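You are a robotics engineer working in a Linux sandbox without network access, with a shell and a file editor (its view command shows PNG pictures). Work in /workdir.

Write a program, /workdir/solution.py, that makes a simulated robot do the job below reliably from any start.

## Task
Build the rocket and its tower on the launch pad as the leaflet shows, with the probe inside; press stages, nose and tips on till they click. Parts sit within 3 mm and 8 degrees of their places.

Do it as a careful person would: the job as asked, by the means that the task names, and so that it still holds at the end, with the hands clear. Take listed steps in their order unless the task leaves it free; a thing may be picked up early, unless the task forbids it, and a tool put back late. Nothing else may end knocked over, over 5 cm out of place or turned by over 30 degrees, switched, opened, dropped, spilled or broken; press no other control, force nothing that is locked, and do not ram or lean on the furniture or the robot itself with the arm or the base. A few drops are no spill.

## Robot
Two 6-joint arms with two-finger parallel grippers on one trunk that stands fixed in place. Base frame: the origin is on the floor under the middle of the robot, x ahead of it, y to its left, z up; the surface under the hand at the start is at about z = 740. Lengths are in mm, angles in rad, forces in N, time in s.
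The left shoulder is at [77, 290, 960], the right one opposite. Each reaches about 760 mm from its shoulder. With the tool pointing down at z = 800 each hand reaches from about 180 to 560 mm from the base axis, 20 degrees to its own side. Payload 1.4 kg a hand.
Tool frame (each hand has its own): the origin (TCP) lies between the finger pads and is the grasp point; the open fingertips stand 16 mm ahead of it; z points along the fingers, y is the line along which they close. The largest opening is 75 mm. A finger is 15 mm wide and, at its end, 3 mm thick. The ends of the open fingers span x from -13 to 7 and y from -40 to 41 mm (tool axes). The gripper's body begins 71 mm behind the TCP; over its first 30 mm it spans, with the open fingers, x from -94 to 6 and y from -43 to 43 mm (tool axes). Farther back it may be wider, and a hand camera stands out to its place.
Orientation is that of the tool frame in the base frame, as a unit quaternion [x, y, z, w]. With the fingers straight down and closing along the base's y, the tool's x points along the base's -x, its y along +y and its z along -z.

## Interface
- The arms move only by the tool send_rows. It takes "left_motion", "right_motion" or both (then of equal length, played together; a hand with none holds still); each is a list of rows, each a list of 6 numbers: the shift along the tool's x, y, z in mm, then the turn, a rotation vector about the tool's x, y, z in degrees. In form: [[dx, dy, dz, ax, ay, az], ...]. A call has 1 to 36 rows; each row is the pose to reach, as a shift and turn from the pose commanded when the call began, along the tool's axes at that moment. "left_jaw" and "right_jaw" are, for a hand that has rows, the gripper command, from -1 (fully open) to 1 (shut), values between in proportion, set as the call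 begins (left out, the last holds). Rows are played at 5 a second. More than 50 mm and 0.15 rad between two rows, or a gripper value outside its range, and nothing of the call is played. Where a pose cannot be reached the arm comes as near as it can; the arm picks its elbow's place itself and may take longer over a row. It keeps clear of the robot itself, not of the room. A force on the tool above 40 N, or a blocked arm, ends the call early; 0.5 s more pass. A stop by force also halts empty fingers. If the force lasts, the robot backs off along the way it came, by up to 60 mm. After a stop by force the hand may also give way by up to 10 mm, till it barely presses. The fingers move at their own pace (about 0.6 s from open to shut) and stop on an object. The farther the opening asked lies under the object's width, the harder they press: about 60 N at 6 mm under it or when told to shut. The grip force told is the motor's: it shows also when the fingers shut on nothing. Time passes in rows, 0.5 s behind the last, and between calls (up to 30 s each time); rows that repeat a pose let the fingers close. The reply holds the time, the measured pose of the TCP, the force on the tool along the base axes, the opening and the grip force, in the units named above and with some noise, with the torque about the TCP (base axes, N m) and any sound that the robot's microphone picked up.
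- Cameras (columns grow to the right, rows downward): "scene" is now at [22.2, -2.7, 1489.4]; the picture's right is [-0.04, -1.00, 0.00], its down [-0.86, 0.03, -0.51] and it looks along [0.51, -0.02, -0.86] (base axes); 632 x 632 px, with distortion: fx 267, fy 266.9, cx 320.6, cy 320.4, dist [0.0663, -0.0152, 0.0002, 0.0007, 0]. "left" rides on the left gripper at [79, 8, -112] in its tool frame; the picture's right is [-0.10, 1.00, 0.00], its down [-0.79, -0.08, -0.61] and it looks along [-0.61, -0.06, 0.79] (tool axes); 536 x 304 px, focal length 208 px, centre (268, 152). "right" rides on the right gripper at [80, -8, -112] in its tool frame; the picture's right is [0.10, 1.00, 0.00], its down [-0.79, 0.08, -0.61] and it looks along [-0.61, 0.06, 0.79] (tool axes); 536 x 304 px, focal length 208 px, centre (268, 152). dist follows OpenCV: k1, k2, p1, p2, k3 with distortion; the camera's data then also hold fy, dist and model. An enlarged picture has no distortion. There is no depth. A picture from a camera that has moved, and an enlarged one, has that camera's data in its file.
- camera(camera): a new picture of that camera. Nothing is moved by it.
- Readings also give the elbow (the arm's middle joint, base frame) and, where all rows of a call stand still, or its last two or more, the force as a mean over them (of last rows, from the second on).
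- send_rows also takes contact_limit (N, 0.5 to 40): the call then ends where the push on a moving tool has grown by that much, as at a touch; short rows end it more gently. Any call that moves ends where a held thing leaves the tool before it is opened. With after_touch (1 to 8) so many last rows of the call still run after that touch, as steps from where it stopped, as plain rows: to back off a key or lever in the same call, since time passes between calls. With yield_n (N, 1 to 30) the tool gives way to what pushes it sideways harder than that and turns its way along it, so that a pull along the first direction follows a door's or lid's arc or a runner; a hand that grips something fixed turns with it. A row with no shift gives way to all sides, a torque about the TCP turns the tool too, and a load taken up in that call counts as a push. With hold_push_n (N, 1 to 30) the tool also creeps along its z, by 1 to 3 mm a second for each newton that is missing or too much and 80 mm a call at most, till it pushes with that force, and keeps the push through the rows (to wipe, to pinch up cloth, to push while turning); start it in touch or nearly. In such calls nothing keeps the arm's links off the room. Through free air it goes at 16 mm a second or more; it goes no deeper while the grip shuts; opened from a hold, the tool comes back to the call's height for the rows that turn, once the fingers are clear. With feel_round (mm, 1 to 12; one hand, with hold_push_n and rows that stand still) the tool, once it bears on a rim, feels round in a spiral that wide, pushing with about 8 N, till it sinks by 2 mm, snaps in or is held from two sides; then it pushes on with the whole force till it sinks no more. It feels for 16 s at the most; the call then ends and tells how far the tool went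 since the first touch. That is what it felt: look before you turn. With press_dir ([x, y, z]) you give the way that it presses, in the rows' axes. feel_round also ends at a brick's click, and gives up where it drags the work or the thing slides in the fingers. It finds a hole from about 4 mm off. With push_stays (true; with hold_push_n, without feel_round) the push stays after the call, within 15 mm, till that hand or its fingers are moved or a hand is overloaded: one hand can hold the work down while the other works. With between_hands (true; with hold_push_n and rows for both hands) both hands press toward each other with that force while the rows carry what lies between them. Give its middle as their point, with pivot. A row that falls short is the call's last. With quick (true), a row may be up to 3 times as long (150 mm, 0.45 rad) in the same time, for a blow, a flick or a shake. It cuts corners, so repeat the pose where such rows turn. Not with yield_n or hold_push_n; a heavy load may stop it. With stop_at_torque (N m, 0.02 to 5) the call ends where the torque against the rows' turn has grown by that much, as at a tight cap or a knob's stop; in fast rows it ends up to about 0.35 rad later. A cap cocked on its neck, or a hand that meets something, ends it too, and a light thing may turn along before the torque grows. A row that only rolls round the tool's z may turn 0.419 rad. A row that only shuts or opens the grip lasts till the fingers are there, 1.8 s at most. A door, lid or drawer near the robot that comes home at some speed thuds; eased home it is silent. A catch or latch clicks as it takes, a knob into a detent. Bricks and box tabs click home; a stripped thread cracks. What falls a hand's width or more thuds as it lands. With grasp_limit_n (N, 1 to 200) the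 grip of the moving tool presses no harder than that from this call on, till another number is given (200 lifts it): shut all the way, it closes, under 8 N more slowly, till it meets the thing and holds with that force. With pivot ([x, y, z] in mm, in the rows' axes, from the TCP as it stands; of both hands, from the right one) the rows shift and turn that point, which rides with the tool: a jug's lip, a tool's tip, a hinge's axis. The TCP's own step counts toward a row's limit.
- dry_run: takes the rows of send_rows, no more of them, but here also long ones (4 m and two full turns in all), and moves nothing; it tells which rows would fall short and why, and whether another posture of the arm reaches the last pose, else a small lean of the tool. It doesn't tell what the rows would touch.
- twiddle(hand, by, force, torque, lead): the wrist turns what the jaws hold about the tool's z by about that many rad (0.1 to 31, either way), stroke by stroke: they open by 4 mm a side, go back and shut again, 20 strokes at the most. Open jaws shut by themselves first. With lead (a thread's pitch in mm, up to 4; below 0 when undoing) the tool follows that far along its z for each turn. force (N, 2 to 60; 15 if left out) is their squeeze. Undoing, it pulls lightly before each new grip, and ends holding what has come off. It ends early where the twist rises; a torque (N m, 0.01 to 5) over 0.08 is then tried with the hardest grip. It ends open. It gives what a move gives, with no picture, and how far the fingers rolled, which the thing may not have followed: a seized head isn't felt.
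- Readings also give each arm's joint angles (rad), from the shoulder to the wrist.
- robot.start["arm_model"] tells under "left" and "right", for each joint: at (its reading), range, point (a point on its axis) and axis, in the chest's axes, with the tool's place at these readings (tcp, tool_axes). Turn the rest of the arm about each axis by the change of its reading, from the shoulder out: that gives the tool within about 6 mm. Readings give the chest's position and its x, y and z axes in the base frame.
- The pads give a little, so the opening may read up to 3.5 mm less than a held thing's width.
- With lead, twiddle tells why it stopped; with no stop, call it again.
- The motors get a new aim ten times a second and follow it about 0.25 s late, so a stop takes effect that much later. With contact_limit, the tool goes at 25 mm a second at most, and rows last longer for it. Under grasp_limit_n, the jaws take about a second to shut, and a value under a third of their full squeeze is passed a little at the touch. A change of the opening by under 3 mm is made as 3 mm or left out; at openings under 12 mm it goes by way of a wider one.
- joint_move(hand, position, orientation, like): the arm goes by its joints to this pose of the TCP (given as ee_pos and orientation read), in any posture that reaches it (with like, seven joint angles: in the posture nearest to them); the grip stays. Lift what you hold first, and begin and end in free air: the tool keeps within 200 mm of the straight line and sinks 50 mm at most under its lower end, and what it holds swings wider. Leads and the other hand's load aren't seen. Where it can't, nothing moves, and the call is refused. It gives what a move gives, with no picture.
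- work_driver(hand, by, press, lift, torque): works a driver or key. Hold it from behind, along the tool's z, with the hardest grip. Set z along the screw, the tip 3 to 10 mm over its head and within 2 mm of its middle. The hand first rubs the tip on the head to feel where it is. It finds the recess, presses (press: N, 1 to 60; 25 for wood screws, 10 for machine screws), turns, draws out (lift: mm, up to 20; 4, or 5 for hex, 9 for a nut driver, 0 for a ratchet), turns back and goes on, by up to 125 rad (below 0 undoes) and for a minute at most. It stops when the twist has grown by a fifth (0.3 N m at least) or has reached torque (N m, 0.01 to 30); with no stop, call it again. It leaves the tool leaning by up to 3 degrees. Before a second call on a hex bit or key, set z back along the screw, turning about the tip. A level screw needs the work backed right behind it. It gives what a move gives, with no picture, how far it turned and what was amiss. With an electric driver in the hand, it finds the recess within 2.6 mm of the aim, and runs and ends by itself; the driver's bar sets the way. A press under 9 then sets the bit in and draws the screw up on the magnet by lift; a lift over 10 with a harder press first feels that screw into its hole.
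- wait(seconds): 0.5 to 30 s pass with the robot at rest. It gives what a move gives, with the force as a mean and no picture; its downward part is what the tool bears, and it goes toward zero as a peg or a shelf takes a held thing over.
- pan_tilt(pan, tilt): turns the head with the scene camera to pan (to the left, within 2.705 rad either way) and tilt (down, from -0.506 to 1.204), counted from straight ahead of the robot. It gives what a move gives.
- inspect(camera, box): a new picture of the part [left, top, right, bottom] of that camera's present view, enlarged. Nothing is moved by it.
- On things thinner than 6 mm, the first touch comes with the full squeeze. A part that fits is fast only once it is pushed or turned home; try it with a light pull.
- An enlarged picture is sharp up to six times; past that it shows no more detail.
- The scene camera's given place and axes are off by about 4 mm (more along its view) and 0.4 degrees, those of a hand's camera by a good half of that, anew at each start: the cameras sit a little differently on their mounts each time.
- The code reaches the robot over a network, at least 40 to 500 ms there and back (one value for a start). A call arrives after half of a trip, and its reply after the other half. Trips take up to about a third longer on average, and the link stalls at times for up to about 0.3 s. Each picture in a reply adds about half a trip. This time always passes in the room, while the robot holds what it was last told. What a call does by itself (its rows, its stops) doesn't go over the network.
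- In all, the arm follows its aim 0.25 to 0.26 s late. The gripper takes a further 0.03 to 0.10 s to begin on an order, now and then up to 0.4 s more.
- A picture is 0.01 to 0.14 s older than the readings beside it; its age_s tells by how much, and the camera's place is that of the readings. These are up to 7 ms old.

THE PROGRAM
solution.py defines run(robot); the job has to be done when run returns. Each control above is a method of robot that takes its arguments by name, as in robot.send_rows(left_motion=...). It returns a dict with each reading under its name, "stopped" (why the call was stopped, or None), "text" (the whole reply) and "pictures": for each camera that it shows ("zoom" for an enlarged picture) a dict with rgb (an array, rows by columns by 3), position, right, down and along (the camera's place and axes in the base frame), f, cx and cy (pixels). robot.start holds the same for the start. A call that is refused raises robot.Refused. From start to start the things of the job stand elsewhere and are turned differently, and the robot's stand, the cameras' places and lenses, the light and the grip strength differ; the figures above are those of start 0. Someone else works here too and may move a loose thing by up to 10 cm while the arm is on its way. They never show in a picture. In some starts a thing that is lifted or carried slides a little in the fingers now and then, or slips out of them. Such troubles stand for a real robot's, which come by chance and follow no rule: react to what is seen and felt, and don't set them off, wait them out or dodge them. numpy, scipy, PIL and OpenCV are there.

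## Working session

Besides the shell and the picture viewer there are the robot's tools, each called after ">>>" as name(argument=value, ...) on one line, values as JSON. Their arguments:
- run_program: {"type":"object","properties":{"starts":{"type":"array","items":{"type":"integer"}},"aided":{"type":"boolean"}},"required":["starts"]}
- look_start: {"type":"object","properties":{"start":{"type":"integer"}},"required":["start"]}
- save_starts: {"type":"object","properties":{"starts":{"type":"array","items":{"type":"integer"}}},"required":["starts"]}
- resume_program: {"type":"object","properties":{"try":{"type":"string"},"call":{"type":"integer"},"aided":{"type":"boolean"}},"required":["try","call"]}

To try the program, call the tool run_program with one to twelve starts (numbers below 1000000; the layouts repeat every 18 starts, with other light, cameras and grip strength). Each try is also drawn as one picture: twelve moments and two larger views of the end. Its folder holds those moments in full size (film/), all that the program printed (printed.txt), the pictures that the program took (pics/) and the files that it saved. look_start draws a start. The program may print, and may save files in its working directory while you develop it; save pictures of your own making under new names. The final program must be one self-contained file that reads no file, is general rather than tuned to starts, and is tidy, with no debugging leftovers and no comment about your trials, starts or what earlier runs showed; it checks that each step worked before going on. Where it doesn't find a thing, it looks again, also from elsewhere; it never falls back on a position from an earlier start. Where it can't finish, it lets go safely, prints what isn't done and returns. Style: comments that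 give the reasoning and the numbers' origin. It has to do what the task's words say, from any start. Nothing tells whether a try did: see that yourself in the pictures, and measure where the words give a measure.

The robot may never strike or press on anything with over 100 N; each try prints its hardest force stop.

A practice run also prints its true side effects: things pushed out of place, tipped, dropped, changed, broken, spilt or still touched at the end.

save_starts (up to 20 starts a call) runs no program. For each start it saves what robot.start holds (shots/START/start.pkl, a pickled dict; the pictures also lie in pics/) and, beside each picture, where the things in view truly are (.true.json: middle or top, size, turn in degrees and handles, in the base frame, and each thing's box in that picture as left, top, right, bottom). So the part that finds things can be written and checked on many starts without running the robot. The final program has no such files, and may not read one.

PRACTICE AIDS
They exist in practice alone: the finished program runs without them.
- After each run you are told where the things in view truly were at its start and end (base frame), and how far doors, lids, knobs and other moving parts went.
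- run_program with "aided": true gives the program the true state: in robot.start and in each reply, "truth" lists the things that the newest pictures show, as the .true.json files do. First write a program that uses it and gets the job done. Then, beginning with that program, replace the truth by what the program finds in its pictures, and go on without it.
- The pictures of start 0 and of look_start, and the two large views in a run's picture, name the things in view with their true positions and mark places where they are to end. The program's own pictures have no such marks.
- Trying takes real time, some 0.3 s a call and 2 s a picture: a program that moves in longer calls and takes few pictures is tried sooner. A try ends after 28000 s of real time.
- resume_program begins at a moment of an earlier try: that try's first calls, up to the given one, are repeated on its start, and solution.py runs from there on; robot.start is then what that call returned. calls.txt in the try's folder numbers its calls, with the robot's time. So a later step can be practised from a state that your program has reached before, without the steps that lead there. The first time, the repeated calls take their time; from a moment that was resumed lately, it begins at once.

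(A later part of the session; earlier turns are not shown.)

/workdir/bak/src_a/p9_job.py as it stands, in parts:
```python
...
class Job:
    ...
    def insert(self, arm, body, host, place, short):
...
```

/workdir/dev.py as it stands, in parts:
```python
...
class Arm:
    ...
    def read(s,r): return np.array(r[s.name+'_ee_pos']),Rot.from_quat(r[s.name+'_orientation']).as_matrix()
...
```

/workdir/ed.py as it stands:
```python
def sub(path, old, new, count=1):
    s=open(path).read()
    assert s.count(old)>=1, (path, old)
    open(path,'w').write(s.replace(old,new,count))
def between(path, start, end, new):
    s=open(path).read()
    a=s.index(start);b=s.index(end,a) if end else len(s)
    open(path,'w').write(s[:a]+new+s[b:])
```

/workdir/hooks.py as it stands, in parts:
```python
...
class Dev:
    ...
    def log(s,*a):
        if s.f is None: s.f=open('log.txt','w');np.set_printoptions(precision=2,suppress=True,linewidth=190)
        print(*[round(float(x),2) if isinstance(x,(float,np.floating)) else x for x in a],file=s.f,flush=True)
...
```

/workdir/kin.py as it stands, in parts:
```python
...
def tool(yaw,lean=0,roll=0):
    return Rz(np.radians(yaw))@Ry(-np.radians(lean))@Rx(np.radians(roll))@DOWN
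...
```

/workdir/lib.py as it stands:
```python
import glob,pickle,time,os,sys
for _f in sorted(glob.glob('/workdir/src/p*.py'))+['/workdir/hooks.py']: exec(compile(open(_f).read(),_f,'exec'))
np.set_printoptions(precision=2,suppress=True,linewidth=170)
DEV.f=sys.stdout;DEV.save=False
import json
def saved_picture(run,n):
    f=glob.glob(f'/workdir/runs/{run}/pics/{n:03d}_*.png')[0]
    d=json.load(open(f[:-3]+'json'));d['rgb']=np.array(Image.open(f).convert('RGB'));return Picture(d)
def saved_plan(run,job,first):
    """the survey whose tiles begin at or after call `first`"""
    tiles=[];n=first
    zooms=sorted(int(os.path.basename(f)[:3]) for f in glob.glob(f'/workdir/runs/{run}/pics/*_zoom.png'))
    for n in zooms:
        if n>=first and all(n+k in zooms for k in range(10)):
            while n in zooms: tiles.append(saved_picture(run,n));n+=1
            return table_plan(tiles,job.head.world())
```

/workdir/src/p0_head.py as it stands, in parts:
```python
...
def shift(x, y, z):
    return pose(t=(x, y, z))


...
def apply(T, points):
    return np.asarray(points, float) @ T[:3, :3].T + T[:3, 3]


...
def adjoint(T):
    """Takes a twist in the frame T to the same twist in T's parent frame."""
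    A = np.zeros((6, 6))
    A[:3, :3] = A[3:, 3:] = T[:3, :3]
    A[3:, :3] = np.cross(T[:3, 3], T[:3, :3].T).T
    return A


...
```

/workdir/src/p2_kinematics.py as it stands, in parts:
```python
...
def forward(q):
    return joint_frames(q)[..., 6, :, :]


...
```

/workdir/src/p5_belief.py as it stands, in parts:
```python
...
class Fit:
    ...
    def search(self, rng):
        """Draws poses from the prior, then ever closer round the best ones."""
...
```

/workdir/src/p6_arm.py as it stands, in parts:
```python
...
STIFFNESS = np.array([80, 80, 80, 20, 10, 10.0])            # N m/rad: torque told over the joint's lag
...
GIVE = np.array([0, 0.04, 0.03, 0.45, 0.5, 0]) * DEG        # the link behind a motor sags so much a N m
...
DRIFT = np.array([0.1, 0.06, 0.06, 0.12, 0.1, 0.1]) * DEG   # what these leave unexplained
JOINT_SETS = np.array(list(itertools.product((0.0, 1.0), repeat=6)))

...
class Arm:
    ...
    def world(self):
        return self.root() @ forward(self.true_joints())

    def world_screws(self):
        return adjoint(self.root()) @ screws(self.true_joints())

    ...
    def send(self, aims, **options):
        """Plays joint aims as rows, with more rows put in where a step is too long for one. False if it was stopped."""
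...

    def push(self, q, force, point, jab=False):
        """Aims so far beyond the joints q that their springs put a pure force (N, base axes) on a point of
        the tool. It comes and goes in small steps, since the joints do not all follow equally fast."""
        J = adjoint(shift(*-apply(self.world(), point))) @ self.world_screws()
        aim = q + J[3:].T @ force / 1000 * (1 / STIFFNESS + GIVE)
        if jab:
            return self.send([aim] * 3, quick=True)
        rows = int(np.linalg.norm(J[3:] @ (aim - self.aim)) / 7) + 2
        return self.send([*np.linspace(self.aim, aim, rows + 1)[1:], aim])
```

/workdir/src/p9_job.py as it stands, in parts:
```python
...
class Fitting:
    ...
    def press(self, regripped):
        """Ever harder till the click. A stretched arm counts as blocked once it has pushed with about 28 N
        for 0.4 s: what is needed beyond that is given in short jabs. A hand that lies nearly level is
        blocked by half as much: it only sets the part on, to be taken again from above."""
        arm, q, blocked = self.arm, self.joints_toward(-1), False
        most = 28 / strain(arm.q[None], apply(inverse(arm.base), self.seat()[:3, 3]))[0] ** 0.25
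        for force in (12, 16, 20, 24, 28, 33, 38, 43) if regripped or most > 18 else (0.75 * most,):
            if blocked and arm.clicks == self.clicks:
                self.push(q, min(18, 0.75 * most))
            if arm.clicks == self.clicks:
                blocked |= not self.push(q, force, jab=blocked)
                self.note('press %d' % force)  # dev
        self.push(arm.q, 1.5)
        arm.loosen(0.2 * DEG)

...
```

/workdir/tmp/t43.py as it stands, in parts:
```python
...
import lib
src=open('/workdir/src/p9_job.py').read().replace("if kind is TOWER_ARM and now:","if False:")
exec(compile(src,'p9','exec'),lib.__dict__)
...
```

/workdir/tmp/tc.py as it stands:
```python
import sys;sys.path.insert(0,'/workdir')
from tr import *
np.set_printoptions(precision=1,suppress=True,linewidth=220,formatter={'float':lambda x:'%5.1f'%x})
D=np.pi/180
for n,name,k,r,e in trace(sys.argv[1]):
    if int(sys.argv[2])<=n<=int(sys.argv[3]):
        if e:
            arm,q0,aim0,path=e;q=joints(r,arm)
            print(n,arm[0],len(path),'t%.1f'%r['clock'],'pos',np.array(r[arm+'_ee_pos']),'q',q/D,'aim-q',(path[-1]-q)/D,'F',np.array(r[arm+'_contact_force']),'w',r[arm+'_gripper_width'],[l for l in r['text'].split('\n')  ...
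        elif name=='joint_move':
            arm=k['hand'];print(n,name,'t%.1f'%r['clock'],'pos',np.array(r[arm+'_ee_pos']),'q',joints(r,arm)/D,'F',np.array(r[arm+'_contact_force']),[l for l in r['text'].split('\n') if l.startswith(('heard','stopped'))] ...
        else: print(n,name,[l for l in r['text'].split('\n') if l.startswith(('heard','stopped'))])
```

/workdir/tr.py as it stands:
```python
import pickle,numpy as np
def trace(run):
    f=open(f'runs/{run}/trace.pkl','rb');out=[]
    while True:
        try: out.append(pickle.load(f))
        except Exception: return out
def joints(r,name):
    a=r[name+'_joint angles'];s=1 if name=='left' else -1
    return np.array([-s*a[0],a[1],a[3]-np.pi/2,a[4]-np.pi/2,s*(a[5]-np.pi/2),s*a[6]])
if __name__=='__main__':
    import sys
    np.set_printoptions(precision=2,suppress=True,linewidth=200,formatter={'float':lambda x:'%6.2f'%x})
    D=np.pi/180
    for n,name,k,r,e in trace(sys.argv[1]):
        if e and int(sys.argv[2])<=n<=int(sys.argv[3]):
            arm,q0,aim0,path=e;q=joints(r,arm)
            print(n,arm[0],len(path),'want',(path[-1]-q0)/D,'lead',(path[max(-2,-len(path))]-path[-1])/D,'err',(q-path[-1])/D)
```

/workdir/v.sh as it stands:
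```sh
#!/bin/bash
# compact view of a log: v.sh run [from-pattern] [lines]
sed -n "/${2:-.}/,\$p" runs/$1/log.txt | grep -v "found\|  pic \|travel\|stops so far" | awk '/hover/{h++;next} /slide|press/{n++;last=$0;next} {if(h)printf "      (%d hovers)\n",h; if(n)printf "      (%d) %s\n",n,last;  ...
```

```bash
cd /workdir; python3 - <<'E'
from tr import *
for run,ns in (('040_start84',(590,591)),('040_start85',(619,))):
  for n,name,k,r,e in trace(run):
    if n in ns: print(n,r['stopped'],'\n',r['text'],'\nlast row',np.round(k['left_motion'][-1],1),'\n')
E
grep -n "^59[0-2]\|^ *59[0-2]" runs/040_start84/calls.txt | cut -c1-200
```

```text
590 None 
 clock: 1250.7
left_ee_pos: [501.9, -9.7, 863.2]
left_orientation: [0.275, 0.935, -0.076, 0.209]
left_contact_force: [-1.9, 0.8, 28.7]
left_moment: [-0.08, -0.14, 0.01]
left_gripper_width: 46.6
left_finger_force: 54.7
left_joint angles: [0.604, 0.887, 0.0, 1.035, 0.773, 1.557, 0.035]
left_elbow: [245.1, 172.0, 1127.2]
right_ee_pos: [148.0, -527.5, 1037.3]
right_orientation: [0.562, 0.818, -0.07, 0.104]
right_contact_force: [1.5, 0.6, -0.7]
right_moment: [0.03, 0.03, -0.01]
right_gripper_width: 73.5
right_finger_force: 0.1
right_joint angles: [-1.204, -0.147, 0.0, 1.717, 1.318, 1.569, 0.0]
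right_elbow: [53.1, -283.0, 1221.0]
left joints allow a turn about the tool's z of: [2.094, -2.094]
chest position: [-0.7, 0.1, 960.1]
chest axes: [[1.0, 0.0, 0.0006], [0.0, 1.0, -0.0001], [-0.0006, 0.0001, 1.0]]
head pan, tilt: [0.0, 0.951]
heard: snap
stops so far: 2 
last row [15.9  0.7 13.6 -0.1  3.4 -0. ] 

591 None 
 clock: 1257.2
left_ee_pos: [526.2, -22.9, 968.1]
left_orientation: [0.261, 0.893, -0.117, 0.347]
left_contact_force: [4.3, -2.8, -0.9]
left_moment: [0.07, 0.07, 0.04]
left_gripper_width: 46.6
left_finger_force: 54.0
left_joint angles: [0.602, 0.668, 0.0, 1.117, 0.607, 1.564, 0.035]
left_elbow: [211.1, 195.9, 1167.0]
right_ee_pos: [148.0, -527.5, 1037.3]
right_orientation: [0.562, 0.818, -0.07, 0.104]
right_contact_force: [0.8, -0.2, -0.5]
right_moment: [0.0, 0.03, -0.01]
right_gripper_width: 73.5
right_finger_force: 0.1
right_joint angles: [-1.204, -0.147, 0.0, 1.717, 1.318, 1.569, 0.0]
right_elbow: [53.1, -283.0, 1221.0]
left joints allow a turn about the tool's z of: [2.094, -1.92]
chest position: [-0.2, 0.0, 960.1]
chest axes: [[1.0, 0.0, 0.0], [0.0, 1.0, 0.0], [0.0, 0.0, 1.0]]
head pan, tilt: [0.0, 0.951]
stops so far: 2 
last row [ -91.5   -4.4 -105.7    0.7  -22.6    0.4] 

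619 None 
 clock: 1058.5
left_ee_pos: [553.7, 30.9, 894.0]
left_orientation: [0.311, 0.912, -0.101, 0.249]
left_contact_force: [-1.5, 1.2, 27.6]
left_moment: [0.2, 0.08, 0.0]
left_gripper_width: 39.0
left_finger_force: 58.8
left_joint angles: [0.475, 0.895, 0.0, 0.925, 0.791, 1.449, -0.152]
left_elbow: [261.0, 197.0, 1125.0]
right_ee_pos: [147.8, -526.6, 1037.9]
right_orientation: [0.562, 0.817, -0.067, 0.107]
right_contact_force: [-0.2, 0.8, 0.8]
right_moment: [0.0, 0.04, 0.02]
right_gripper_width: 50.0
right_finger_force: 0.0
right_joint angles: [-1.21, -0.15, 0.0, 1.719, 1.321, 1.559, -0.002]
right_elbow: [53.0, -282.1, 1220.9]
left joints allow a turn about the tool's z of: [1.92, -2.269]
chest position: [-0.5, -0.1, 960.1]
chest axes: [[1.0, 0.0, 0.0006], [0.0, 1.0, 0.0], [-0.0006, 0.0, 1.0]]
head pan, tilt: [-0.002, 0.948]
heard: snap
stops so far: 1 
last row [16.4 -0.6 13.9  0.4  3.3 -0.3] 

590:590 1250.7 s send_rows
591:591 1257.2 s send_rows
592:592 1262.4 s send_rows
```

```bash
cd /workdir; cat > tmp/t70.py <<'E'
import sys,glob,os,re;sys.path.insert(0,'/workdir')
from tr import *
np.set_printoptions(precision=1,suppress=True,linewidth=220,formatter={'float':lambda x:'%5.1f'%x})
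D=np.pi/180
for run in sorted(os.listdir('runs')):
    if not run.startswith(tuple(sys.argv[1:])) or not os.path.exists(f'runs/{run}/trace.pkl'): continue
    T=trace(run);last=0
    for i,(n,name,k,r,e) in enumerate(T):
        m=re.search(r'stops so far: (\d+)',r['text']);c=int(m.group(1)) if m else last
        if e:
            arm,q0,aim0,path=e;q=joints(r,arm);lag=(path[-1]-q)/D
            if c!=last or np.abs(lag).max()>9.7:
                nx=next((x for x in T[i+1:] if x[4]),None)
                nl=(nx[4][3][-1]-joints(nx[3],nx[4][0]))/D if nx else None
                print(run[4:],n,'count+%d'%(c-last),str(r['stopped'])[:12],'quick' if 'quick' in k else '','lag',lag[1:4],'Fz',r[arm+'_contact_force'][2],'snap' in r['text'],'next lag',nl[1:4])
        last=c
E
python3 tmp/t70.py 040 | head -90
```

```text
start77 572 count+1 stopped in r  lag [  5.9   3.7   7.3] Fz 2.4 False next lag [  6.7   3.9   8.6]
start77 574 count+1 stopped in r  lag [  6.7   3.9   8.6] Fz 3.4 False next lag [  7.9   4.6  10.1]
start77 576 count+1 stopped in r quick lag [  7.9   4.6  10.1] Fz 4.6 False next lag [  6.7   3.8   8.9]
start77 578 count+1 stopped in r  lag [  6.7   3.8   8.9] Fz 3.6 False next lag [ 10.3   4.4  13.7]
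start77 580 count+1 stopped in r quick lag [ 10.3   4.4  13.7] Fz 3.1 True next lag [  0.7   0.5   0.9]
start78 575 count+1 stopped in r  lag [ 12.4   6.8   5.3] Fz 6.4 True next lag [  0.6   0.2   0.3]
start78 698 count+0 None  lag [  7.4   3.7  11.7] Fz 19.5 False next lag [  8.7   4.3  14.7]
start78 699 count+0 None  lag [  8.7   4.3  14.7] Fz 22.9 False next lag [ 10.8   5.5  15.0]
start78 700 count+1 stopped in r  lag [ 10.8   5.5  15.0] Fz 2.7 True next lag [  0.5   0.4   0.6]
start78 747 count+0 stopped in r  lag [-12.9  70.8 -51.1] Fz 0.5 False next lag [ -0.1  -0.0  -0.1]
start79 477 count+0 None  lag [  9.7   5.6   6.0] Fz 28.7 True next lag [  1.3   1.1   0.9]
start79 580 count+0 None  lag [  9.8   5.8   4.2] Fz 27.2 False next lag [ 12.1   7.5   4.9]
start79 581 count+1 stopped in r  lag [ 12.1   7.5   4.9] Fz 6.3 True next lag [  0.5   0.5   0.1]
start79 665 count+0 None  lag [  3.5   2.6  11.3] Fz 13.9 False next lag [  4.5   3.3  13.6]
start79 666 count+0 None  lag [  4.5   3.3  13.6] Fz 15.6 False next lag [  5.1   3.8  16.5]
start79 667 count+0 None  lag [  5.1   3.8  16.5] Fz 18.0 False next lag [  5.5   4.6  18.4]
start79 668 count+0 None  lag [  5.5   4.6  18.4] Fz 21.6 False next lag [  6.8   5.3  21.5]
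start79 669 count+0 None  lag [  6.8   5.3  21.5] Fz 24.7 True next lag [  1.3   0.4   3.9]
start80 41 count+0 stopped in r  lag [ 44.0 -16.4 -47.8] Fz 0.6 False next lag [ -0.0   0.0   0.1]
start80 766 count+0 None  lag [  4.6   3.0   9.7] Fz 15.5 False next lag [  5.7   3.8  11.6]
start80 767 count+0 None  lag [  5.7   3.8  11.6] Fz 18.6 False next lag [  6.3   4.2  14.2]
start80 768 count+0 None  lag [  6.3   4.2  14.2] Fz 22.4 False next lag [  7.2   4.8  16.2]
start80 769 count+0 None  lag [  7.2   4.8  16.2] Fz 24.9 True next lag [  1.3   0.7   2.4]
start81 606 count+1 stopped in r  lag [ 11.0   5.2   9.8] Fz 4.3 False next lag [  7.7   3.3   7.3]
start81 609 count+1 stopped in r quick lag [ 12.3   6.4  11.4] Fz 5.7 True next lag [  0.6   0.4   0.5]
start82 416 count+1 stopped in r  lag [ 11.7   6.0   8.3] Fz 6.4 True next lag [  0.6   0.4   0.4]
start82 493 count+0 None  lag [  8.4   4.7  10.1] Fz 25.2 False next lag [ 10.7   6.0  12.0]
start82 494 count+1 stopped in r  lag [ 10.7   6.0  12.0] Fz 5.9 False next lag [  6.7   3.5   8.0]
start82 497 count+1 stopped in r quick lag [ 12.0   7.0  14.5] Fz 6.2 True next lag [  0.6   0.4   0.6]
start82 658 count+0 None  lag [  5.6   2.8   9.8] Fz 15.1 False next lag [  6.9   3.7  12.0]
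start82 659 count+0 None  lag [  6.9   3.7  12.0] Fz 19.6 True next lag [  1.0   0.4   0.4]
start84 485 count+1 stopped in r  lag [  8.9   5.2  11.7] Fz 5.5 True next lag [  0.7   0.2   0.6]
start84 525 count+0 None  lag [  7.0   4.1  11.1] Fz 21.8 False next lag [  8.1   5.0  13.8]
start84 526 count+1 stopped in r  lag [  8.1   5.0  13.8] Fz 5.9 True next lag [  0.5   0.4   0.7]
start84 590 count+0 None  lag [ 10.4   6.2   7.3] Fz 28.7 True next lag [ 13.2  -4.3   9.9]
start84 591 count+0 None  lag [ 13.2  -4.3   9.9] Fz -0.9 False next lag [ 16.5 -11.1  12.8]
start84 592 count+0 None  lag [ 16.5 -11.1  12.8] Fz 0.7 False next lag [ 18.0 -11.1  15.9]
start84 593 count+0 None  lag [ 18.0 -11.1  15.9] Fz 2.5 False next lag [  9.5   0.3  14.0]
start84 594 count+0 None  lag [  9.5   0.3  14.0] Fz 0.9 False next lag [  9.6  -1.3  14.0]
start84 595 count+0 None  lag [  9.6  -1.3  14.0] Fz -0.6 False next lag [ -0.0  -0.2  -0.1]
start85 451 count+1 stopped in r  lag [  9.0   4.5   8.7] Fz 4.5 True next lag [  0.6   0.4   0.5]
start85 619 count+0 None  lag [ 10.5   5.4   7.9] Fz 27.6 True next lag [ 13.7  -6.9   8.5]
start85 620 count+0 None  lag [ 13.7  -6.9   8.5] Fz 0.2 False next lag [ 16.9 -12.4  13.4]
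start85 621 count+0 None  lag [ 16.9 -12.4  13.4] Fz 0.4 False next lag [ 17.9 -12.6  15.9]
start85 622 count+0 None  lag [ 17.9 -12.6  15.9] Fz 0.5 False next lag [ 10.8  -2.8  15.5]
start85 623 count+0 None  lag [ 10.8  -2.8  15.5] Fz 1.3 False next lag [ 11.3  -4.0  16.4]
start85 624 count+0 None  lag [ 11.3  -4.0  16.4] Fz -1.0 False next lag [  0.9   0.6  -0.7]
start86 661 count+0 None  lag [  6.7   3.7  10.3] Fz 20.0 True next lag [  0.8   0.2   2.0]
start87 395 count+1 stopped in r  lag [ 11.2   5.5   9.0] Fz 3.8 False next lag [  7.7   3.4   7.0]
start87 398 count+1 stopped in r quick lag [ 13.0   5.4  11.5] Fz 4.7 True next lag [  0.6   0.4   0.4]
start87 437 count+1 stopped in r  lag [ 11.9   5.8   9.1] Fz 7.5 True next lag [  0.6   0.4   0.4]
start87 518 count+0 None  lag [  8.3   4.8  11.3] Fz 24.2 False next lag [ 10.3   5.8  13.3]
start87 519 count+1 stopped in r  lag [ 10.3   5.8  13.3] Fz 6.4 True next lag [  0.5   0.3   0.6]
start87 567 count+1 stopped in r  lag [  9.3   4.0   9.6] Fz 3.6 False next lag [  7.2   3.0   7.9]
start87 570 count+1 stopped in r quick lag [ 10.9   5.1  11.2] Fz 6.4 False next lag [  7.0   3.4   7.6]
start87 573 count+1 stopped in r quick lag [ 12.7   6.1  12.9] Fz 4.4 False next lag [  7.2   3.2   7.9]
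start87 576 count+1 stopped in r quick lag [ 14.9   6.4  16.1] Fz 4.7 False next lag [  7.0   3.3   8.1]
start87 579 count+1 stopped in r quick lag [ 17.0   7.9  17.5] Fz 6.2 False next lag [  7.2   3.0   8.4]
start87 582 count+1 stopped in r quick lag [ 19.7   7.1  21.9] Fz 4.3 True next lag [  0.6   0.4   0.6]
start87 646 count+1 stopped in r  lag [ 10.8   4.9   8.8] Fz 4.5 True next lag [  0.6   0.4   0.4]
start87 713 count+0 None  lag [  5.6   3.5  10.0] Fz 13.4 True next lag [  1.1   0.4   1.6]
start88 677 count+0 None  lag [  6.5   3.7  12.7] Fz 17.5 False next lag [  7.6   4.4  14.8]
start88 678 count+0 None  lag [  7.6   4.4  14.8] Fz 22.4 True next lag [  0.9   0.5   2.6]
start89 461 count+1 stopped in r  lag [  9.5   5.2   8.3] Fz 4.2 False next lag [  7.8   3.4   7.2]
start89 464 count+1 stopped in r quick lag [ 10.7   6.3  10.5] Fz 5.2 True next lag [  0.7   0.4   0.5]
start89 706 count+0 None  lag [  7.7   4.3  10.7] Fz 19.8 True next lag [  0.8   0.8   0.8]
```

```bash
cd /workdir; python3 tmp/tc.py 040_start85 447 460 | cut -c1-260; sed -n 681,720p runs/040_start85/log.txt | grep -v "pic orient" | cut -c1-200
```

```text
447 l 14 t746.5 pos [588.9  -7.2 849.9] q [-31.4  57.8 -35.5 -61.5   8.2  14.5] aim-q [ -0.0   1.1   0.3   0.7  -0.3   0.0] F [ -3.1   2.8   2.0] w 22.8 []
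448 inspect []
449 l 15 t750.8 pos [587.6  -7.7 845.2] q [-31.4  58.3 -35.6 -61.4   8.0  14.5] aim-q [ -0.1   5.5   2.8   5.7  -1.0  -0.1] F [ -2.5   1.7  13.3] w 22.8 []
450 l 7 t752.9 pos [586.9  -7.3 843.0] q [-31.4  58.5 -35.5 -61.4   7.9  14.4] aim-q [ -0.1   7.1   3.7   7.1  -1.3   0.0] F [ -3.3   1.2  16.7] w 22.8 []
451 l 7 t755.4 pos [587.6  -6.4 843.9] q [-31.4  58.3 -35.3 -61.6   8.3  14.3] aim-q [ -0.1   9.0   4.5   8.7  -2.1   0.1] F [ -3.0  -0.4   4.5] w 23.0 ['heard: snap', 'stopped in row 7 (left hand): the arm was blocked; the commanded pose is now the measured o
452 joint_move t756.3 pos [588.7  -5.8 845.7] q [-31.3  58.1 -35.3 -61.6   8.4  14.3] F [ -2.4   1.8   0.7] []
453 l 4 t757.8 pos [588.8  -5.4 845.3] q [-31.3  58.2 -35.3 -61.6   8.4  14.3] aim-q [ -0.0   0.6   0.4   0.5  -0.2  -0.0] F [ -2.1   2.7   1.1] w 23.0 []
454 l 4 t759.2 pos [589.0  -4.8 845.9] q [-31.2  58.1 -35.3 -61.6   8.4  14.3] aim-q [ -0.1   0.1  -0.0  -0.0   0.0   0.0] F [ -2.3   1.5   0.6] w 23.0 []
455 l 1 t760.3 pos [589.1  -4.9 846.0] q [-31.2  58.2 -35.4 -61.5   8.4  14.3] aim-q [ -0.1  -0.0   0.1  -0.1   0.0   0.0] F [  0.8  -0.4  -0.3] w 50.0 []
456 l 7 t762.4 pos [584.2  -1.6 874.6] q [-31.2  56.8 -40.0 -54.2   8.3  14.3] aim-q [ -0.2   0.3  -1.9   0.3   0.1  -0.0] F [  4.9  -3.2  -0.9] w 50.0 []
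457 inspect []
458 l 28 t769.7 pos [343.5  25.4 806.2] q [-42.6  25.5  26.5 -77.2  -5.5  -7.6] aim-q [ -0.1   0.3  -0.5   0.2   0.1   0.2] F [  0.1   1.3  -0.2] w 50.0 []
459 camera []
460 l 6 t772.1 pos [342.8  25.7 767.7] q [-42.7  31.3  28.7 -85.0  -5.5  -7.5] aim-q [ -0.3   0.6  -0.7   0.1   0.0   0.1] F [ -1.6   1.7  -0.4] w 50.0 []
== recover []
      pic 134 tower:80/0.94/0.4
== step 12 pick tip right cost 2.65 lean 30 at [ 577. -254.  761.] seat short 0 t 968 call 490
    travel 67 [170 146 126 112 106 107 114 117 127 143 163 174 174 174 174 174 174 174 174 174 174 171 164 158 152 146 142 138 135 132 131 130 129 128]
    travel 59 [146 174 174 174 174 174 174 174 174 174 174 174 174 174 174 174 174 174 174 174 174 174 174 168 147 128 114 103  65  30]
      pic 135 padd:26/0.94/0.5 boosr:13/0.31/0.2 tipp:39/0.97/0.7 towem:163/0.80/0.3
      pic err tower arm [3.19 4.51 0.22] tilt 0.0 0
      pic 136 tipp:76/0.83/0.8
  centred after 1 [ 0.38  0.28 -0.05  1.04 -1.28 -0.32]
  gripped 23.0
      pic 137 tipp:69/0.93/0.3
  lifted True [-0.07 -0.09  0.04 -0.06 -0.14 -0.2 ] 23.0
== step 12 deliver tip right cost 2.08 lean 30 at [525.  -1. 840.] seat short 0 t 978 call 500
    travel 27 [ 52  92 132 172 174 174 174 148 122  97  77  67  66  27]
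      pic 138 padd:156/0.80/0.7 rackk:180/0.94/0.4 finn:79/0.81/0.4 finn:22/0.64/0.1 finn:61/0.76/0.1 taill:139/0.78/0.3 boosr:55/0.98/0.3 boosr:106/0.25/0.0 boosr:150/0.86/0.7 tipp:41/0.05/0.0 tipp:2
      pic 139 padd:278/0.72/0.3 finn:124/0.42/0.2 finn:27/0.37/0.1 finn:62/0.31/0.2 finn:115/0.32/0.1 taill:343/0.73/0.4 boosr:148/0.87/1.3 boosr:183/0.14/0.1 boosr:215/0.88/0.5 tipp:78/0.04/0.0 tipp:
    hover [ 0.38 -0.46  0.05  0.65  0.01] 5.53 False
      pic 140 padd:227/0.72/0.5 finn:117/0.41/0.2 finn:52/0.29/0.2 finn:86/0.28/0.1 taill:187/0.81/0.1 boosr:125/0.95/1.3 boosr:177/0.10/0.1 boosr:190/0.87/0.1 tipp:78/0.06/0.1 tipp:17/1.00/0.0 tipp:3
    hover [ 0.31 -0.41 -0.02  0.76 -0.52] 5.7 True
    hover [ 0.44 -0.28  0.97 -0.24  0.44] 5.75 False
    hover [ 0.22 -0.4   1.37 -0.24  0.4 ] 5.81 False
      pic 141 padd:231/0.77/0.4 finn:119/0.38/0.2 finn:56/0.45/0.3 finn:84/0.28/0.1 taill:208/0.74/0.2 boosr:113/0.95/1.1 boosr:180/0.13/0.1 boosr:191/0.85/0.2 tipp:78/0.15/0.1 tipp:25/0.96/0.0 tipp:3
    hover [ 0.19 -0.36  1.33 -0.02  0.19] 5.52 True
    landed [-0.1   0.29  8.28] [-0.17  0.37 -1.28] F [-0.4, -0.7, 0.1]
    slide 4 [2.44 1.87 6.19] [ 0.35 -0.58  0.01] F [3.3, 1.9, 6.6]
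    slide 4 [1.69 2.85 6.06] [ 0.36 -0.54  0.13] F [2.2, 1.3, 6.1]
    slide 6 [2.22 1.65 5.65] [ 0.35 -0.55  0.05] F [1.7, 1.4, 9.6]
    slide 8 [1.6  2.07 4.69] [ 0.41 -0.66  0.08] F [1.2, 1.5, 12.4]
    slide 11 [0.99 2.35 3.41] [ 0.34 -0.66  0.18] F [0.1, 0.6, 13.4]
      pic 142 padd:212/0.82/0.4 finn:108/0.39/0.1 finn:45/0.73/0.4 finn:81/0.27/0.2 taill:177/0.84/0.2 boosr:16/1.00/0.0 boosr:101/0.97/0.6 boosr:176/0.08/0.1 boosr:158/0.43/0.2 tipp:74/0.05/0.0 tipp:
    slid [3.32 2.19 5.11] [ 0.66 -0.99 -0.05] F [0.4, 0.6, 2.2]
    press 12 [2.08 0.74 2.92] [ 0.33 -0.76 -0.04] F [0.4, -0.2, 16.4]
    press 16 [1.16 0.69 1.39] [ 0.11 -0.58  0.1 ] F [-3.6, -2.1, 18.6]
    !! heard: snap
```

```bash
cd /workdir; python3 tmp/tc.py 040_start85 478 490 | cut -c1-260; python3 - <<'E'
from tr import *
for n,name,k,r,e in trace('040_start85'):
    if n in (482,483,484,485): print(n,r['stopped'],[l for l in r['text'].split('\n') if not l.startswith(('left_','right_','chest','head','clock','left joints'))])
E
```

```text
478 l 10 t799.2 pos [523.4  60.1 848.8] q [-27.3  46.6 -19.8 -52.2   3.5  14.4] aim-q [  0.1   0.9   0.4   0.2  -0.2  -0.1] F [ -3.0   1.3   1.9] w 23.0 []
479 inspect []
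480 l 11 t803.1 pos [523.1  60.3 845.6] q [-27.3  46.9 -19.7 -52.3   3.4  14.3] aim-q [ -0.0   4.7   2.9   2.0  -0.5  -0.0] F [  0.3   0.1  14.8] w 23.0 []
481 l 6 t804.9 pos [522.5  59.9 843.8] q [-27.3  46.9 -19.2 -52.8   3.4  14.3] aim-q [ -0.1   6.1   3.2   3.2  -0.7  -0.0] F [ -1.3   1.0  16.7] w 23.0 []
482 l 6 t806.8 pos [521.9  59.4 840.5] q [-27.4  47.2 -19.1 -53.0   3.4  14.3] aim-q [  0.0   7.3   4.1   4.1  -0.8  -0.0] F [ -0.4   0.0  16.8] w 23.0 []
483 l 6 t809.1 pos [523.3  59.8 843.2] q [-27.3  46.9 -19.1 -53.2   3.5  14.4] aim-q [ -0.1   9.1   4.9   4.9  -1.1  -0.1] F [ -4.3   3.0   3.0] w 23.0 ['heard: snap']
484 l 20 t813.8 pos [541.0  55.6 901.2] q [-27.4  40.8 -19.1 -55.2   5.1  14.3] aim-q [  0.1   6.7   0.4   2.3  -1.7   0.1] F [  2.8  -0.8  -1.4] w 23.0 []
485 l 12 t816.9 pos [559.8  47.6 982.7] q [-27.3  32.3 -17.5 -61.7   5.5  14.1] aim-q [ -0.1   8.5  -1.6   6.5  -0.4   0.2] F [  5.8  -2.9   0.5] w 23.0 []
486 l 1 t817.9 pos [559.9  47.4 982.8] q [-27.3  32.3 -17.5 -61.8   5.5  14.1] aim-q [ -0.1   8.5  -1.6   6.6  -0.4   0.2] F [  5.1  -1.7   1.3] w 50.0 ['heard: thud']
487 l 14 t821.4 pos [583.8  37.6 982.5] q [-27.5  29.0  -1.8 -89.3   6.6  14.1] aim-q [ -0.1   7.9   0.2   7.2  -1.0   0.1] F [  3.4  -0.6   0.4] w 50.0 []
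488 l 19 t826.0 pos [578.7  38.7 975.7] q [-27.4  28.7  -0.8 -88.8   6.1  14.2] aim-q [  0.3   8.2  -0.9   6.7  -0.5  -0.1] F [ -2.2   1.1  -1.5] w 50.0 []
489 joint_move t826.9 pos [578.4  38.2 975.5] q [-27.5  28.7  -0.8 -88.8   6.1  14.1] F [ -0.1  -0.6   0.4] []
490 camera []
482 None ['stops so far: 1']
483 None ['heard: snap', 'stops so far: 1']
484 None ['stops so far: 1']
485 None ['stops so far: 1']
```

```bash
cd /workdir; cat > tmp/t71.py <<'E'
import sys,glob,os,re;sys.path.insert(0,'/workdir')
from lib import *
from tr import *
D=np.pi/180;rows=[]
for run in sorted(os.listdir('runs')):
    if not run.startswith(('036','038','040')) or not os.path.exists(f'runs/{run}/trace.pkl'): continue
    T=trace(run)
    for i,(n,name,k,r,e) in enumerate(T):
        if e and 'quick' not in k and len(e[3])<25:
            arm,q0,aim0,path=e;q=joints(r,arm)
            if np.abs(q-q0).max()>2.5*D: continue
            lag=(path[-1]-q)/D
            d=np.linalg.norm(forward(path[-1])[:3,3]-forward(q)[:3,3])
            if d>45: rows.append((d,*lag[1:4],'blocked' in str(r['stopped']),r[arm+'_contact_force'][2],q[2]/D,run[4:],n))
b=[x for x in rows if x[4]];o=[x for x in rows if not x[4]]
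print(len(b),len(o))
print('blocked, least lead');[print(np.round(x[:7],1),x[7:]) for x in sorted(b)[:12]]
print('not blocked, greatest lead');[print(np.round(x[:7],1),x[7:]) for x in sorted(o)[::-1][:22]]
print('not stopped but force gone');[print(np.round(x[:7],1),x[7:]) for x in o if x[5]<0.06*x[0] and x[0]>70]
E
OMP_NUM_THREADS=1 python3 tmp/t71.py
```

```text
34 981
blocked, least lead
[118.6   5.9   3.7   7.3   1.    2.4 -36. ] ('start77', 572)
[129.7   6.6   3.8   8.1   1.    3.8 -35.3] ('start59', 526)
[133.8   6.7   3.8   8.9   1.    3.6 -35.7] ('start77', 578)
[133.8   6.7   3.9   8.6   1.    3.4 -35.8] ('start77', 574)
[149.9  12.1   7.5   4.9   1.    6.3 -36. ] ('start79', 581)
[150.1   8.2   5.2  18.    1.    3.9   8.8] ('start54', 816)
[150.5   9.    4.5   8.7   1.    4.5 -35.3] ('start85', 451)
[151.4   9.3   4.    9.6   1.    3.6 -18.5] ('start87', 567)
[155.    8.1   5.   13.8   1.    5.9  24.5] ('start84', 526)
[155.9   9.7   4.4   9.4   1.    3.2 -39.2] ('start63', 440)
[156.6   9.5   5.2   8.3   1.    4.2 -41.4] ('start89', 461)
[158.6  12.3   6.8   5.3   1.    6.5 -21.7] ('start59', 451)
not blocked, greatest lead
[152.1   9.6   5.7   7.3   0.   27.2 -11.5] ('start60', 407)
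[151.1   8.3   4.8  11.3   0.   24.2  12. ] ('start87', 518)
[150.1   9.6   5.4   7.7   0.   27.2 -22.7] ('start63', 561)
[149.7   9.8   5.2   7.    0.   25.3 -34. ] ('start54', 668)
[149.1  10.5   5.4   7.9   0.   27.6 -37. ] ('start85', 619)
[148.9   9.6   5.3   7.1   0.   23.9 -34.3] ('start87', 436)
[148.5  10.4   6.2   7.3   0.   28.7 -30.7] ('start84', 590)
[147.8   8.3   4.8  10.7   0.   24.   10.6] ('start69', 616)
[147.5  10.1   5.3   6.6   0.   25.7 -43.3] ('start63', 402)
[146.1   6.8   5.3  21.5   0.   24.7  58.2] ('start79', 669)
[145.2   8.1   5.6  20.7   0.   30.7  51.9] ('start61', 689)
[143.1   8.8   4.8   7.2   0.   22.6 -41.3] ('start87', 394)
[143.    9.7   5.3   7.7   0.   25.7 -34.3] ('start81', 745)
[142.8   9.6   5.2   6.6   0.   24.  -28.8] ('start82', 415)
[142.3   9.    4.7  13.2   0.   24.7  -4.9] ('start57', 684)
[141.    8.4   4.7  10.1   0.   25.2   9.1] ('start82', 493)
[140.9   8.8   4.6   7.6   0.   21.3 -35.3] ('start81', 605)
[139.7   9.4   4.5   6.8   0.   22.9 -50.2] ('start65', 547)
[139.3   9.7   5.1   6.4   0.   25.8 -24.6] ('start54', 506)
[139.    8.4   4.3   9.    0.   21.7  -5.6] ('start63', 521)
[138.9   8.4   4.6  15.    0.   23.    6.1] ('start60', 707)
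[138.5   8.6   4.8   7.6   0.   22.7  -8.9] ('start78', 394)
not stopped but force gone
[124.6   9.1   4.9   4.9   0.    3.  -19.1] ('start85', 483)
[ 84.8   8.5  -1.6   6.6   0.    1.3 -17.5] ('start85', 486)
[94.3  8.2 -0.9  6.7  0.  -1.5 -0.8] ('start85', 488)
[127.4  17.9 -12.6  15.9   0.    0.5 -17.2] ('start85', 622)
```

```bash
cd /workdir; cat > tmp/e.py <<'E'
import sys;sys.path.insert(0,'/workdir')
from ed import *
between('src/p6_arm.py','    def push(self, q, force, point, jab=False):',None,'''    def push(self, q, force, point, jab=False):
        """Aims so far beyond the joints q that their springs put a pure force (N, base axes) on a point of
        the tool. It comes and goes in small steps, since the joints do not all follow equally fast.
        An arm that gets blocked after a call's last row has its aim reset without a word, and the rows that
        should ease it would then pull. So no more than LASTING_LEAD is left standing when a call ends."""
        J = adjoint(shift(*-apply(self.world(), point)))[3:] @ self.world_screws()
        lead = J.T @ force / 1000 * (1 / STIFFNESS + GIVE)
        full, run_up, lasting = (q + lead * most / max(np.linalg.norm(J @ lead), most)
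                                 for most in (1000, SAFE_LEAD, LASTING_LEAD))

        def ramp(a, b):
            return list(np.linspace(a, b, min(int(np.linalg.norm(J @ (b - a)) / 7) + 2, 15) + 1)[1:])

        if np.allclose(full, lasting):
            return self.send(ramp(self.aim, full) + [full])
        if jab:
            return self.send(ramp(self.aim, run_up) + [run_up] + [full] * 3 + ramp(full, lasting), quick=True)
        return self.send(ramp(self.aim, full) + [full] * 3 + ramp(full, lasting) + [lasting])


''')
sub('src/p6_arm.py',"JOINT_SETS = ","# An aim that lies 120 to 150 mm beyond the tool for 0.4 s counts as a blocked arm; 70 mm give about 12 N.\nSAFE_LEAD, LASTING_LEAD = 100.0, 70.0\nJOINT_SETS = ")
sub('src/p9_job.py','''            if blocked and arm.clicks == self.clicks:
                self.push(q, min(18, 0.75 * most))
''','')
E
python3 tmp/e.py; tail -c 300 src/p6_arm.py | cat -A | tail -5; ./v.sh 040_start78 "step 19 pick" 40; python3 tmp/tc.py 040_start78 742 750 | cut -c1-250
```

```text
        if jab:$
            return self.send(ramp(self.aim, run_up) + [run_up] + [full] * 3 + ramp(full, lasting), quick=True)$
        return self.send(ramp(self.aim, full) + [full] * 3 + ramp(full, lasting) + [lasting])$
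$
$
== step 19 pick tower arm right cost 9.25 lean 23 at [ 542. -170. 761.] table short 0.0 t 1614 call 736
 centred after 0 [-0.03 0.03 -0.11 -0.09 -0.83 -0.73]
== step 19 deliver tower arm right cost 7.85 lean 23 at [ 379. -150. 761.] table short 0.0 t 1629 call 746
 !! heard: thud
 !! stopped in row 6 (right hand): the held thing left the tool; the commanded pose is now the measured one
!! SETBACK the tower arm has slipped out
== recover []
!! SETBACK the tower arm is not in the hand
== recover ['tower arm']
== recover []
== recover []
== recover []
end 1647
742 r 5 t1323.9 pos [539.3 -175.8 761.1] q [ 16.6  65.6 -37.3 -26.7 -20.7 -85.6] aim-q [ -0.3  -0.1   0.0   0.1   0.0  -0.0] F [ -1.8  -0.9   0.7] w 40.0 []
743 inspect []
744 r 1 t1325.3 pos [539.3 -175.8 761.2] q [ 16.5  65.6 -37.3 -26.7 -20.6 -85.6] aim-q [ -0.2  -0.1   0.0   0.1  -0.1  -0.0] F [ -0.6  -0.4   0.5] w 13.0 []
745 r 5 t1327.0 pos [541.6 -173.2 786.9] q [ 16.8  64.1 -40.4 -22.6 -20.6 -85.6] aim-q [  0.1  -0.5   1.1  -0.2  -0.0   0.0] F [  3.9   2.0  -0.3] w 13.0 []
746 inspect []
747 r 24 t1333.4 pos [522.8 -177.1 998.6] q [ 16.9  41.9 -47.5  -5.5 -20.5 -85.8] aim-q [ 10.9 -12.9  70.8 -51.1   0.8  15.3] F [  0.9  -0.8   0.5] w 0.0 ['heard: thud', 'stopped in row 6 (right hand): the held thing left the tool; the commanded pose
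748 joint_move t1334.2 pos [522.9 -177.5 998.6] q [ 16.9  42.0 -47.5  -5.5 -20.5 -85.8] F [  1.4  -0.6   0.6] []
749 r 1 t1335.3 pos [522.8 -177.7 998.7] q [ 16.8  42.0 -47.5  -5.5 -20.5 -85.8] aim-q [  0.1  -0.1  -0.0  -0.1   0.0  -0.0] F [  0.1  -0.9   0.2] w 23.0 []
750 camera []
```

```bash
cd /workdir; cat > tmp/t72.py <<'E'
import sys,glob,os,re;sys.path.insert(0,'/workdir')
from tr import *
np.set_printoptions(precision=0,suppress=True,linewidth=220)
for run in sorted(os.listdir('runs')):
    if run.startswith('039') or not os.path.exists(f'runs/{run}/trace.pkl') or not os.path.exists(f'runs/{run}/log.txt'): continue
    L=open(f'runs/{run}/log.txt').read()
    if 'left the tool' not in L: continue
    T=trace(run)
    for i,(n,name,k,r,e) in enumerate(T):
        if 'left the tool' in str(r['stopped']):
            arm=e[0];prev=next(x for x in T[i-1::-1] if x[4] and x[4][0]==arm)
            what=re.findall(r'== step \d+ deliver (\w+ ?\w*) (?:left|right).*call (\d+)',L);what=[w for w,c in what if int(c)<n][-1:]
            print(run,n,what,r['stopped'][:17],'of',len(e[3]),'from',np.array(prev[3][arm+'_ee_pos']),'to',np.array(r[arm+'_ee_pos']),'t',r['clock'],'w',prev[3][arm+'_gripper_width'],prev[3][arm+'_finger_force'])
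E
python3 tmp/t72.py; tail -32 runs/040_start78/log.txt | cut -c1-170 | grep -v travel | head -14
```

```text
024_start5 53 ['tail'] stopped in row 15 of 16 from [341.  96. 810.] to [ 557. -123.  832.] t 114.6 w 47.1 52.2
024_start5 73 ['tail'] stopped in row 5  of 33 from [ 438. -628.  869.] to [ 514. -503.  865.] t 140.6 w 23.0 52.3
024_start5 97 ['tail'] stopped in row 5  of 32 from [ 567. -499.  797.] to [ 540. -510.  845.] t 175.0 w 46.9 51.8
029_start38 766 ['tower arm'] stopped in row 5  of 5 from [412. 189. 761.] to [414. 190. 785.] t 1370.3 w 21.0 55.9
036_start54 562 ['tip'] stopped in row 6  of 22 from [ 450. -381.  790.] to [ 450. -380.  995.] t 1118.7 w 22.5 60.0
038_start56 40 ['tail'] stopped in row 7  of 22 from [413. 275. 808.] to [ 421.  270. 1031.] t 109.8 w 46.9 55.7
038_start71 321 ['tail'] stopped in row 7  of 11 from [553.  71. 826.] to [556.  66. 859.] t 612.6 w 47.2 55.4
038_start83 156 ['fin'] stopped in row 6  of 9 from [595. 151. 942.] to [567.  35. 876.] t 292.6 w 3.2 52.0
040_start78 747 ['tower arm'] stopped in row 6  of 24 from [ 542. -173.  787.] to [ 523. -177.  999.] t 1333.4 w 13.0 54.0
040_start80 41 ['tail'] stopped in row 8  of 24 from [347. 303. 809.] to [ 378.  285. 1039.] t 118.6 w 47.0 57.0
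      pic orient 218 0.84 [-0.01  0.   -0.   -0.04  0.08 -0.1 ]
      pic 210 towem:217/0.81/0.5
      pic err tower arm [1.07 2.98 0.22] tilt 0.0 0
      pic 211 towem:386/0.88/0.8
      pic err tower arm [1.08 3.1  0.23] tilt 0.0 0
  centred after 0 [-0.03  0.03 -0.11 -0.09 -0.83 -0.73]
  gripped 13.0
      pic 212 towem:341/0.94/1.3
      pic err tower arm [0.93 3.61 0.82] tilt 0.19 0
  lifted True [ 0.26  0.28  0.15  0.71 -0.43 -0.74] 13.0
== step 19 deliver tower arm right cost 7.85 lean 23 at [ 379. -150.  761.] table short 0.0 t 1629 call 746
    !! heard: thud
    !! stopped in row 6 (right hand): the held thing left the tool; the commanded pose is now the measured one
!! SETBACK the tower arm has slipped out
```

```bash
cd /workdir; W=170 ./v.sh 040_start80 "step 0 pick" 48; grep -n "found" runs/040_start80/log.txt | tail -3
```

```text
== step 0 pick tail left cost 0.43 lean 30 at [350. 303. 786.] seat short 0 t 231 call 28
 centred after 2 [-0.43 0.28 0.27 -1.39 -0.11 -0.26]
== step 0 deliver tail left cost 0.1 lean 29 at [458. -65. 799.] seat short 0 t 247 call 40
 !! heard: thud
 !! stopped in row 8 (left hand): the held thing left the tool; the commanded pose is now the measured one
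!! SETBACK the tail has slipped out
== recover []
!! SETBACK the tail is not in the hand
== recover ['tail']
== step 0 pick upper tank left cost 9.03 lean 8 at [551. 230. 764.] table short 0.0 t 312 call 56
 centred after 0 [-0.06 -0.15 0.09 -0.1 1.86 0.01]
== step 0 deliver upper tank left cost 7.77 lean 8 at [310. 159. 764.] table short 0.0 t 325 call 65
 put down [ 0.29 0.03 -0.03 -1.13 0.73 -0.58] [-2.0, 1.8, 2.7]
== step 0 pick tail left cost 8.0 lean 52 at [542. 281. 770.] seat short 0 t 339 call 74
!! SETBACK the tail is not between the fingers
== recover ['tail']
== step 0 pick tail left cost 10.54 lean 53 at [540. 277. 769.] seat short 0 t 350 call 82
 centred after 2 [ 0.12 -0.7 0.01 0.43 0.42 -0.6 ]
== step 0 deliver tail left cost 5.53 lean -38 at [453. -71. 798.] seat short 0 t 360 call 91
 (18 hovers)
!! SETBACK the tail does not come over its seat
== recover []
== step 0 deliver tail left cost 9.33 lean -38 at [453. -71. 798.] seat short 0 t 397 call 116
 (16 hovers)
 landed [ 0.12 1.47 11.71] [ 0.03 0.2 -0.08] F [-0.9, 1.9, -0.8]
 (2) slide 4 [-0.4 -0.01 -0.25] [-1.78 1.79 0.22] F [0.1, 1.3, 3.7]
 slid [-0.28 -0.38 0.65] [-1.76 1.64 0.23] F [-1.9, 2.2, 2.2]
 left [-0.04 -0.22 0.12] [-0.12 -0.04 -0.02] F [0.3, 0.0, 0.7]
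== step 1 pick fin right cost 1.43 lean 15 at [332. -85. 776.] seat short 0 t 431 call 145
 slid fin 0.66 0.99 [ 0.11 -0.11 0.25 -0.07 -0.04 0.3 ]
 centred after 2 [-0. 0.36 -0.2 -0.04 -1.58 0.78]
 slid fin 0.72 0.91 [ 0.23 -1.98 0.05 1.79 -0.3 0.02]
== step 1 deliver fin right cost 0.78 lean 13 at [503. -67. 800.] seat short 0 t 448 call 158
 (18 hovers)
 landed [ 0.44 -0.69 22.88] [-1.04 0.48 -0.79] F [1.3, 1.0, -1.1]
 (3) slide 4 [ 1.76 -0.99 -0.4 ] [-1.17 0.49 -0.95] F [0.7, 0.8, 2.4]
 slid [ 1.76 -0.69 -0.54] [-1.25 0.33 -1.01] F [-0.5, -0.8, 3.1]
 left [ 0.02 -0.36 0.11] [ 0.49 0.14 -1.17] F [-0.5, 0.2, -0.5]
== step 2 pick fin right cost 1.51 lean 15 at [324. -49. 776.] seat short 0 t 493 call 190
 centred after 2 [ 0.37 0.12 0.25 0.3 0.11 -0.96]
== step 2 deliver fin right cost 0.54 lean 14 at [458. -23. 803.] seat short 0 t 504 call 201
 (5 hovers)
 landed [ 0.73 1.57 31.47] [0.91 0.4 0.08] F [1.7, 0.9, -0.5]
 (8) slide 6 [ 0.66 1.43 -1.05] [0.89 0.29 0.14] F [-0.8, -0.7, 5.7]
 slid [0.68 0.94 0.05] [ 0.81 0.11 -0.03] F [-2.4, -2.2, 2.1]
 left [-0.01 0.27 0.06] [-0.36 0.19 0.69] F [-1.0, -1.3, 0.4]
== step 3 pick fin right cost 2.74 lean 0 at [318. -14. 777.] seat short 0 t 541 call 224
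 slid fin 0.62 0.89 [ 0.33 -1.16 -0.19 0.24 -0.32 0.88]
19:  found tower arm [ 535.21 -318.01  740.  ] 1.0 was -
20:  found tip [ 515.57 -410.18  740.  ] 1.0 was -
71:  found tail [584.03 263.95 763.96] 0.0 was -
```

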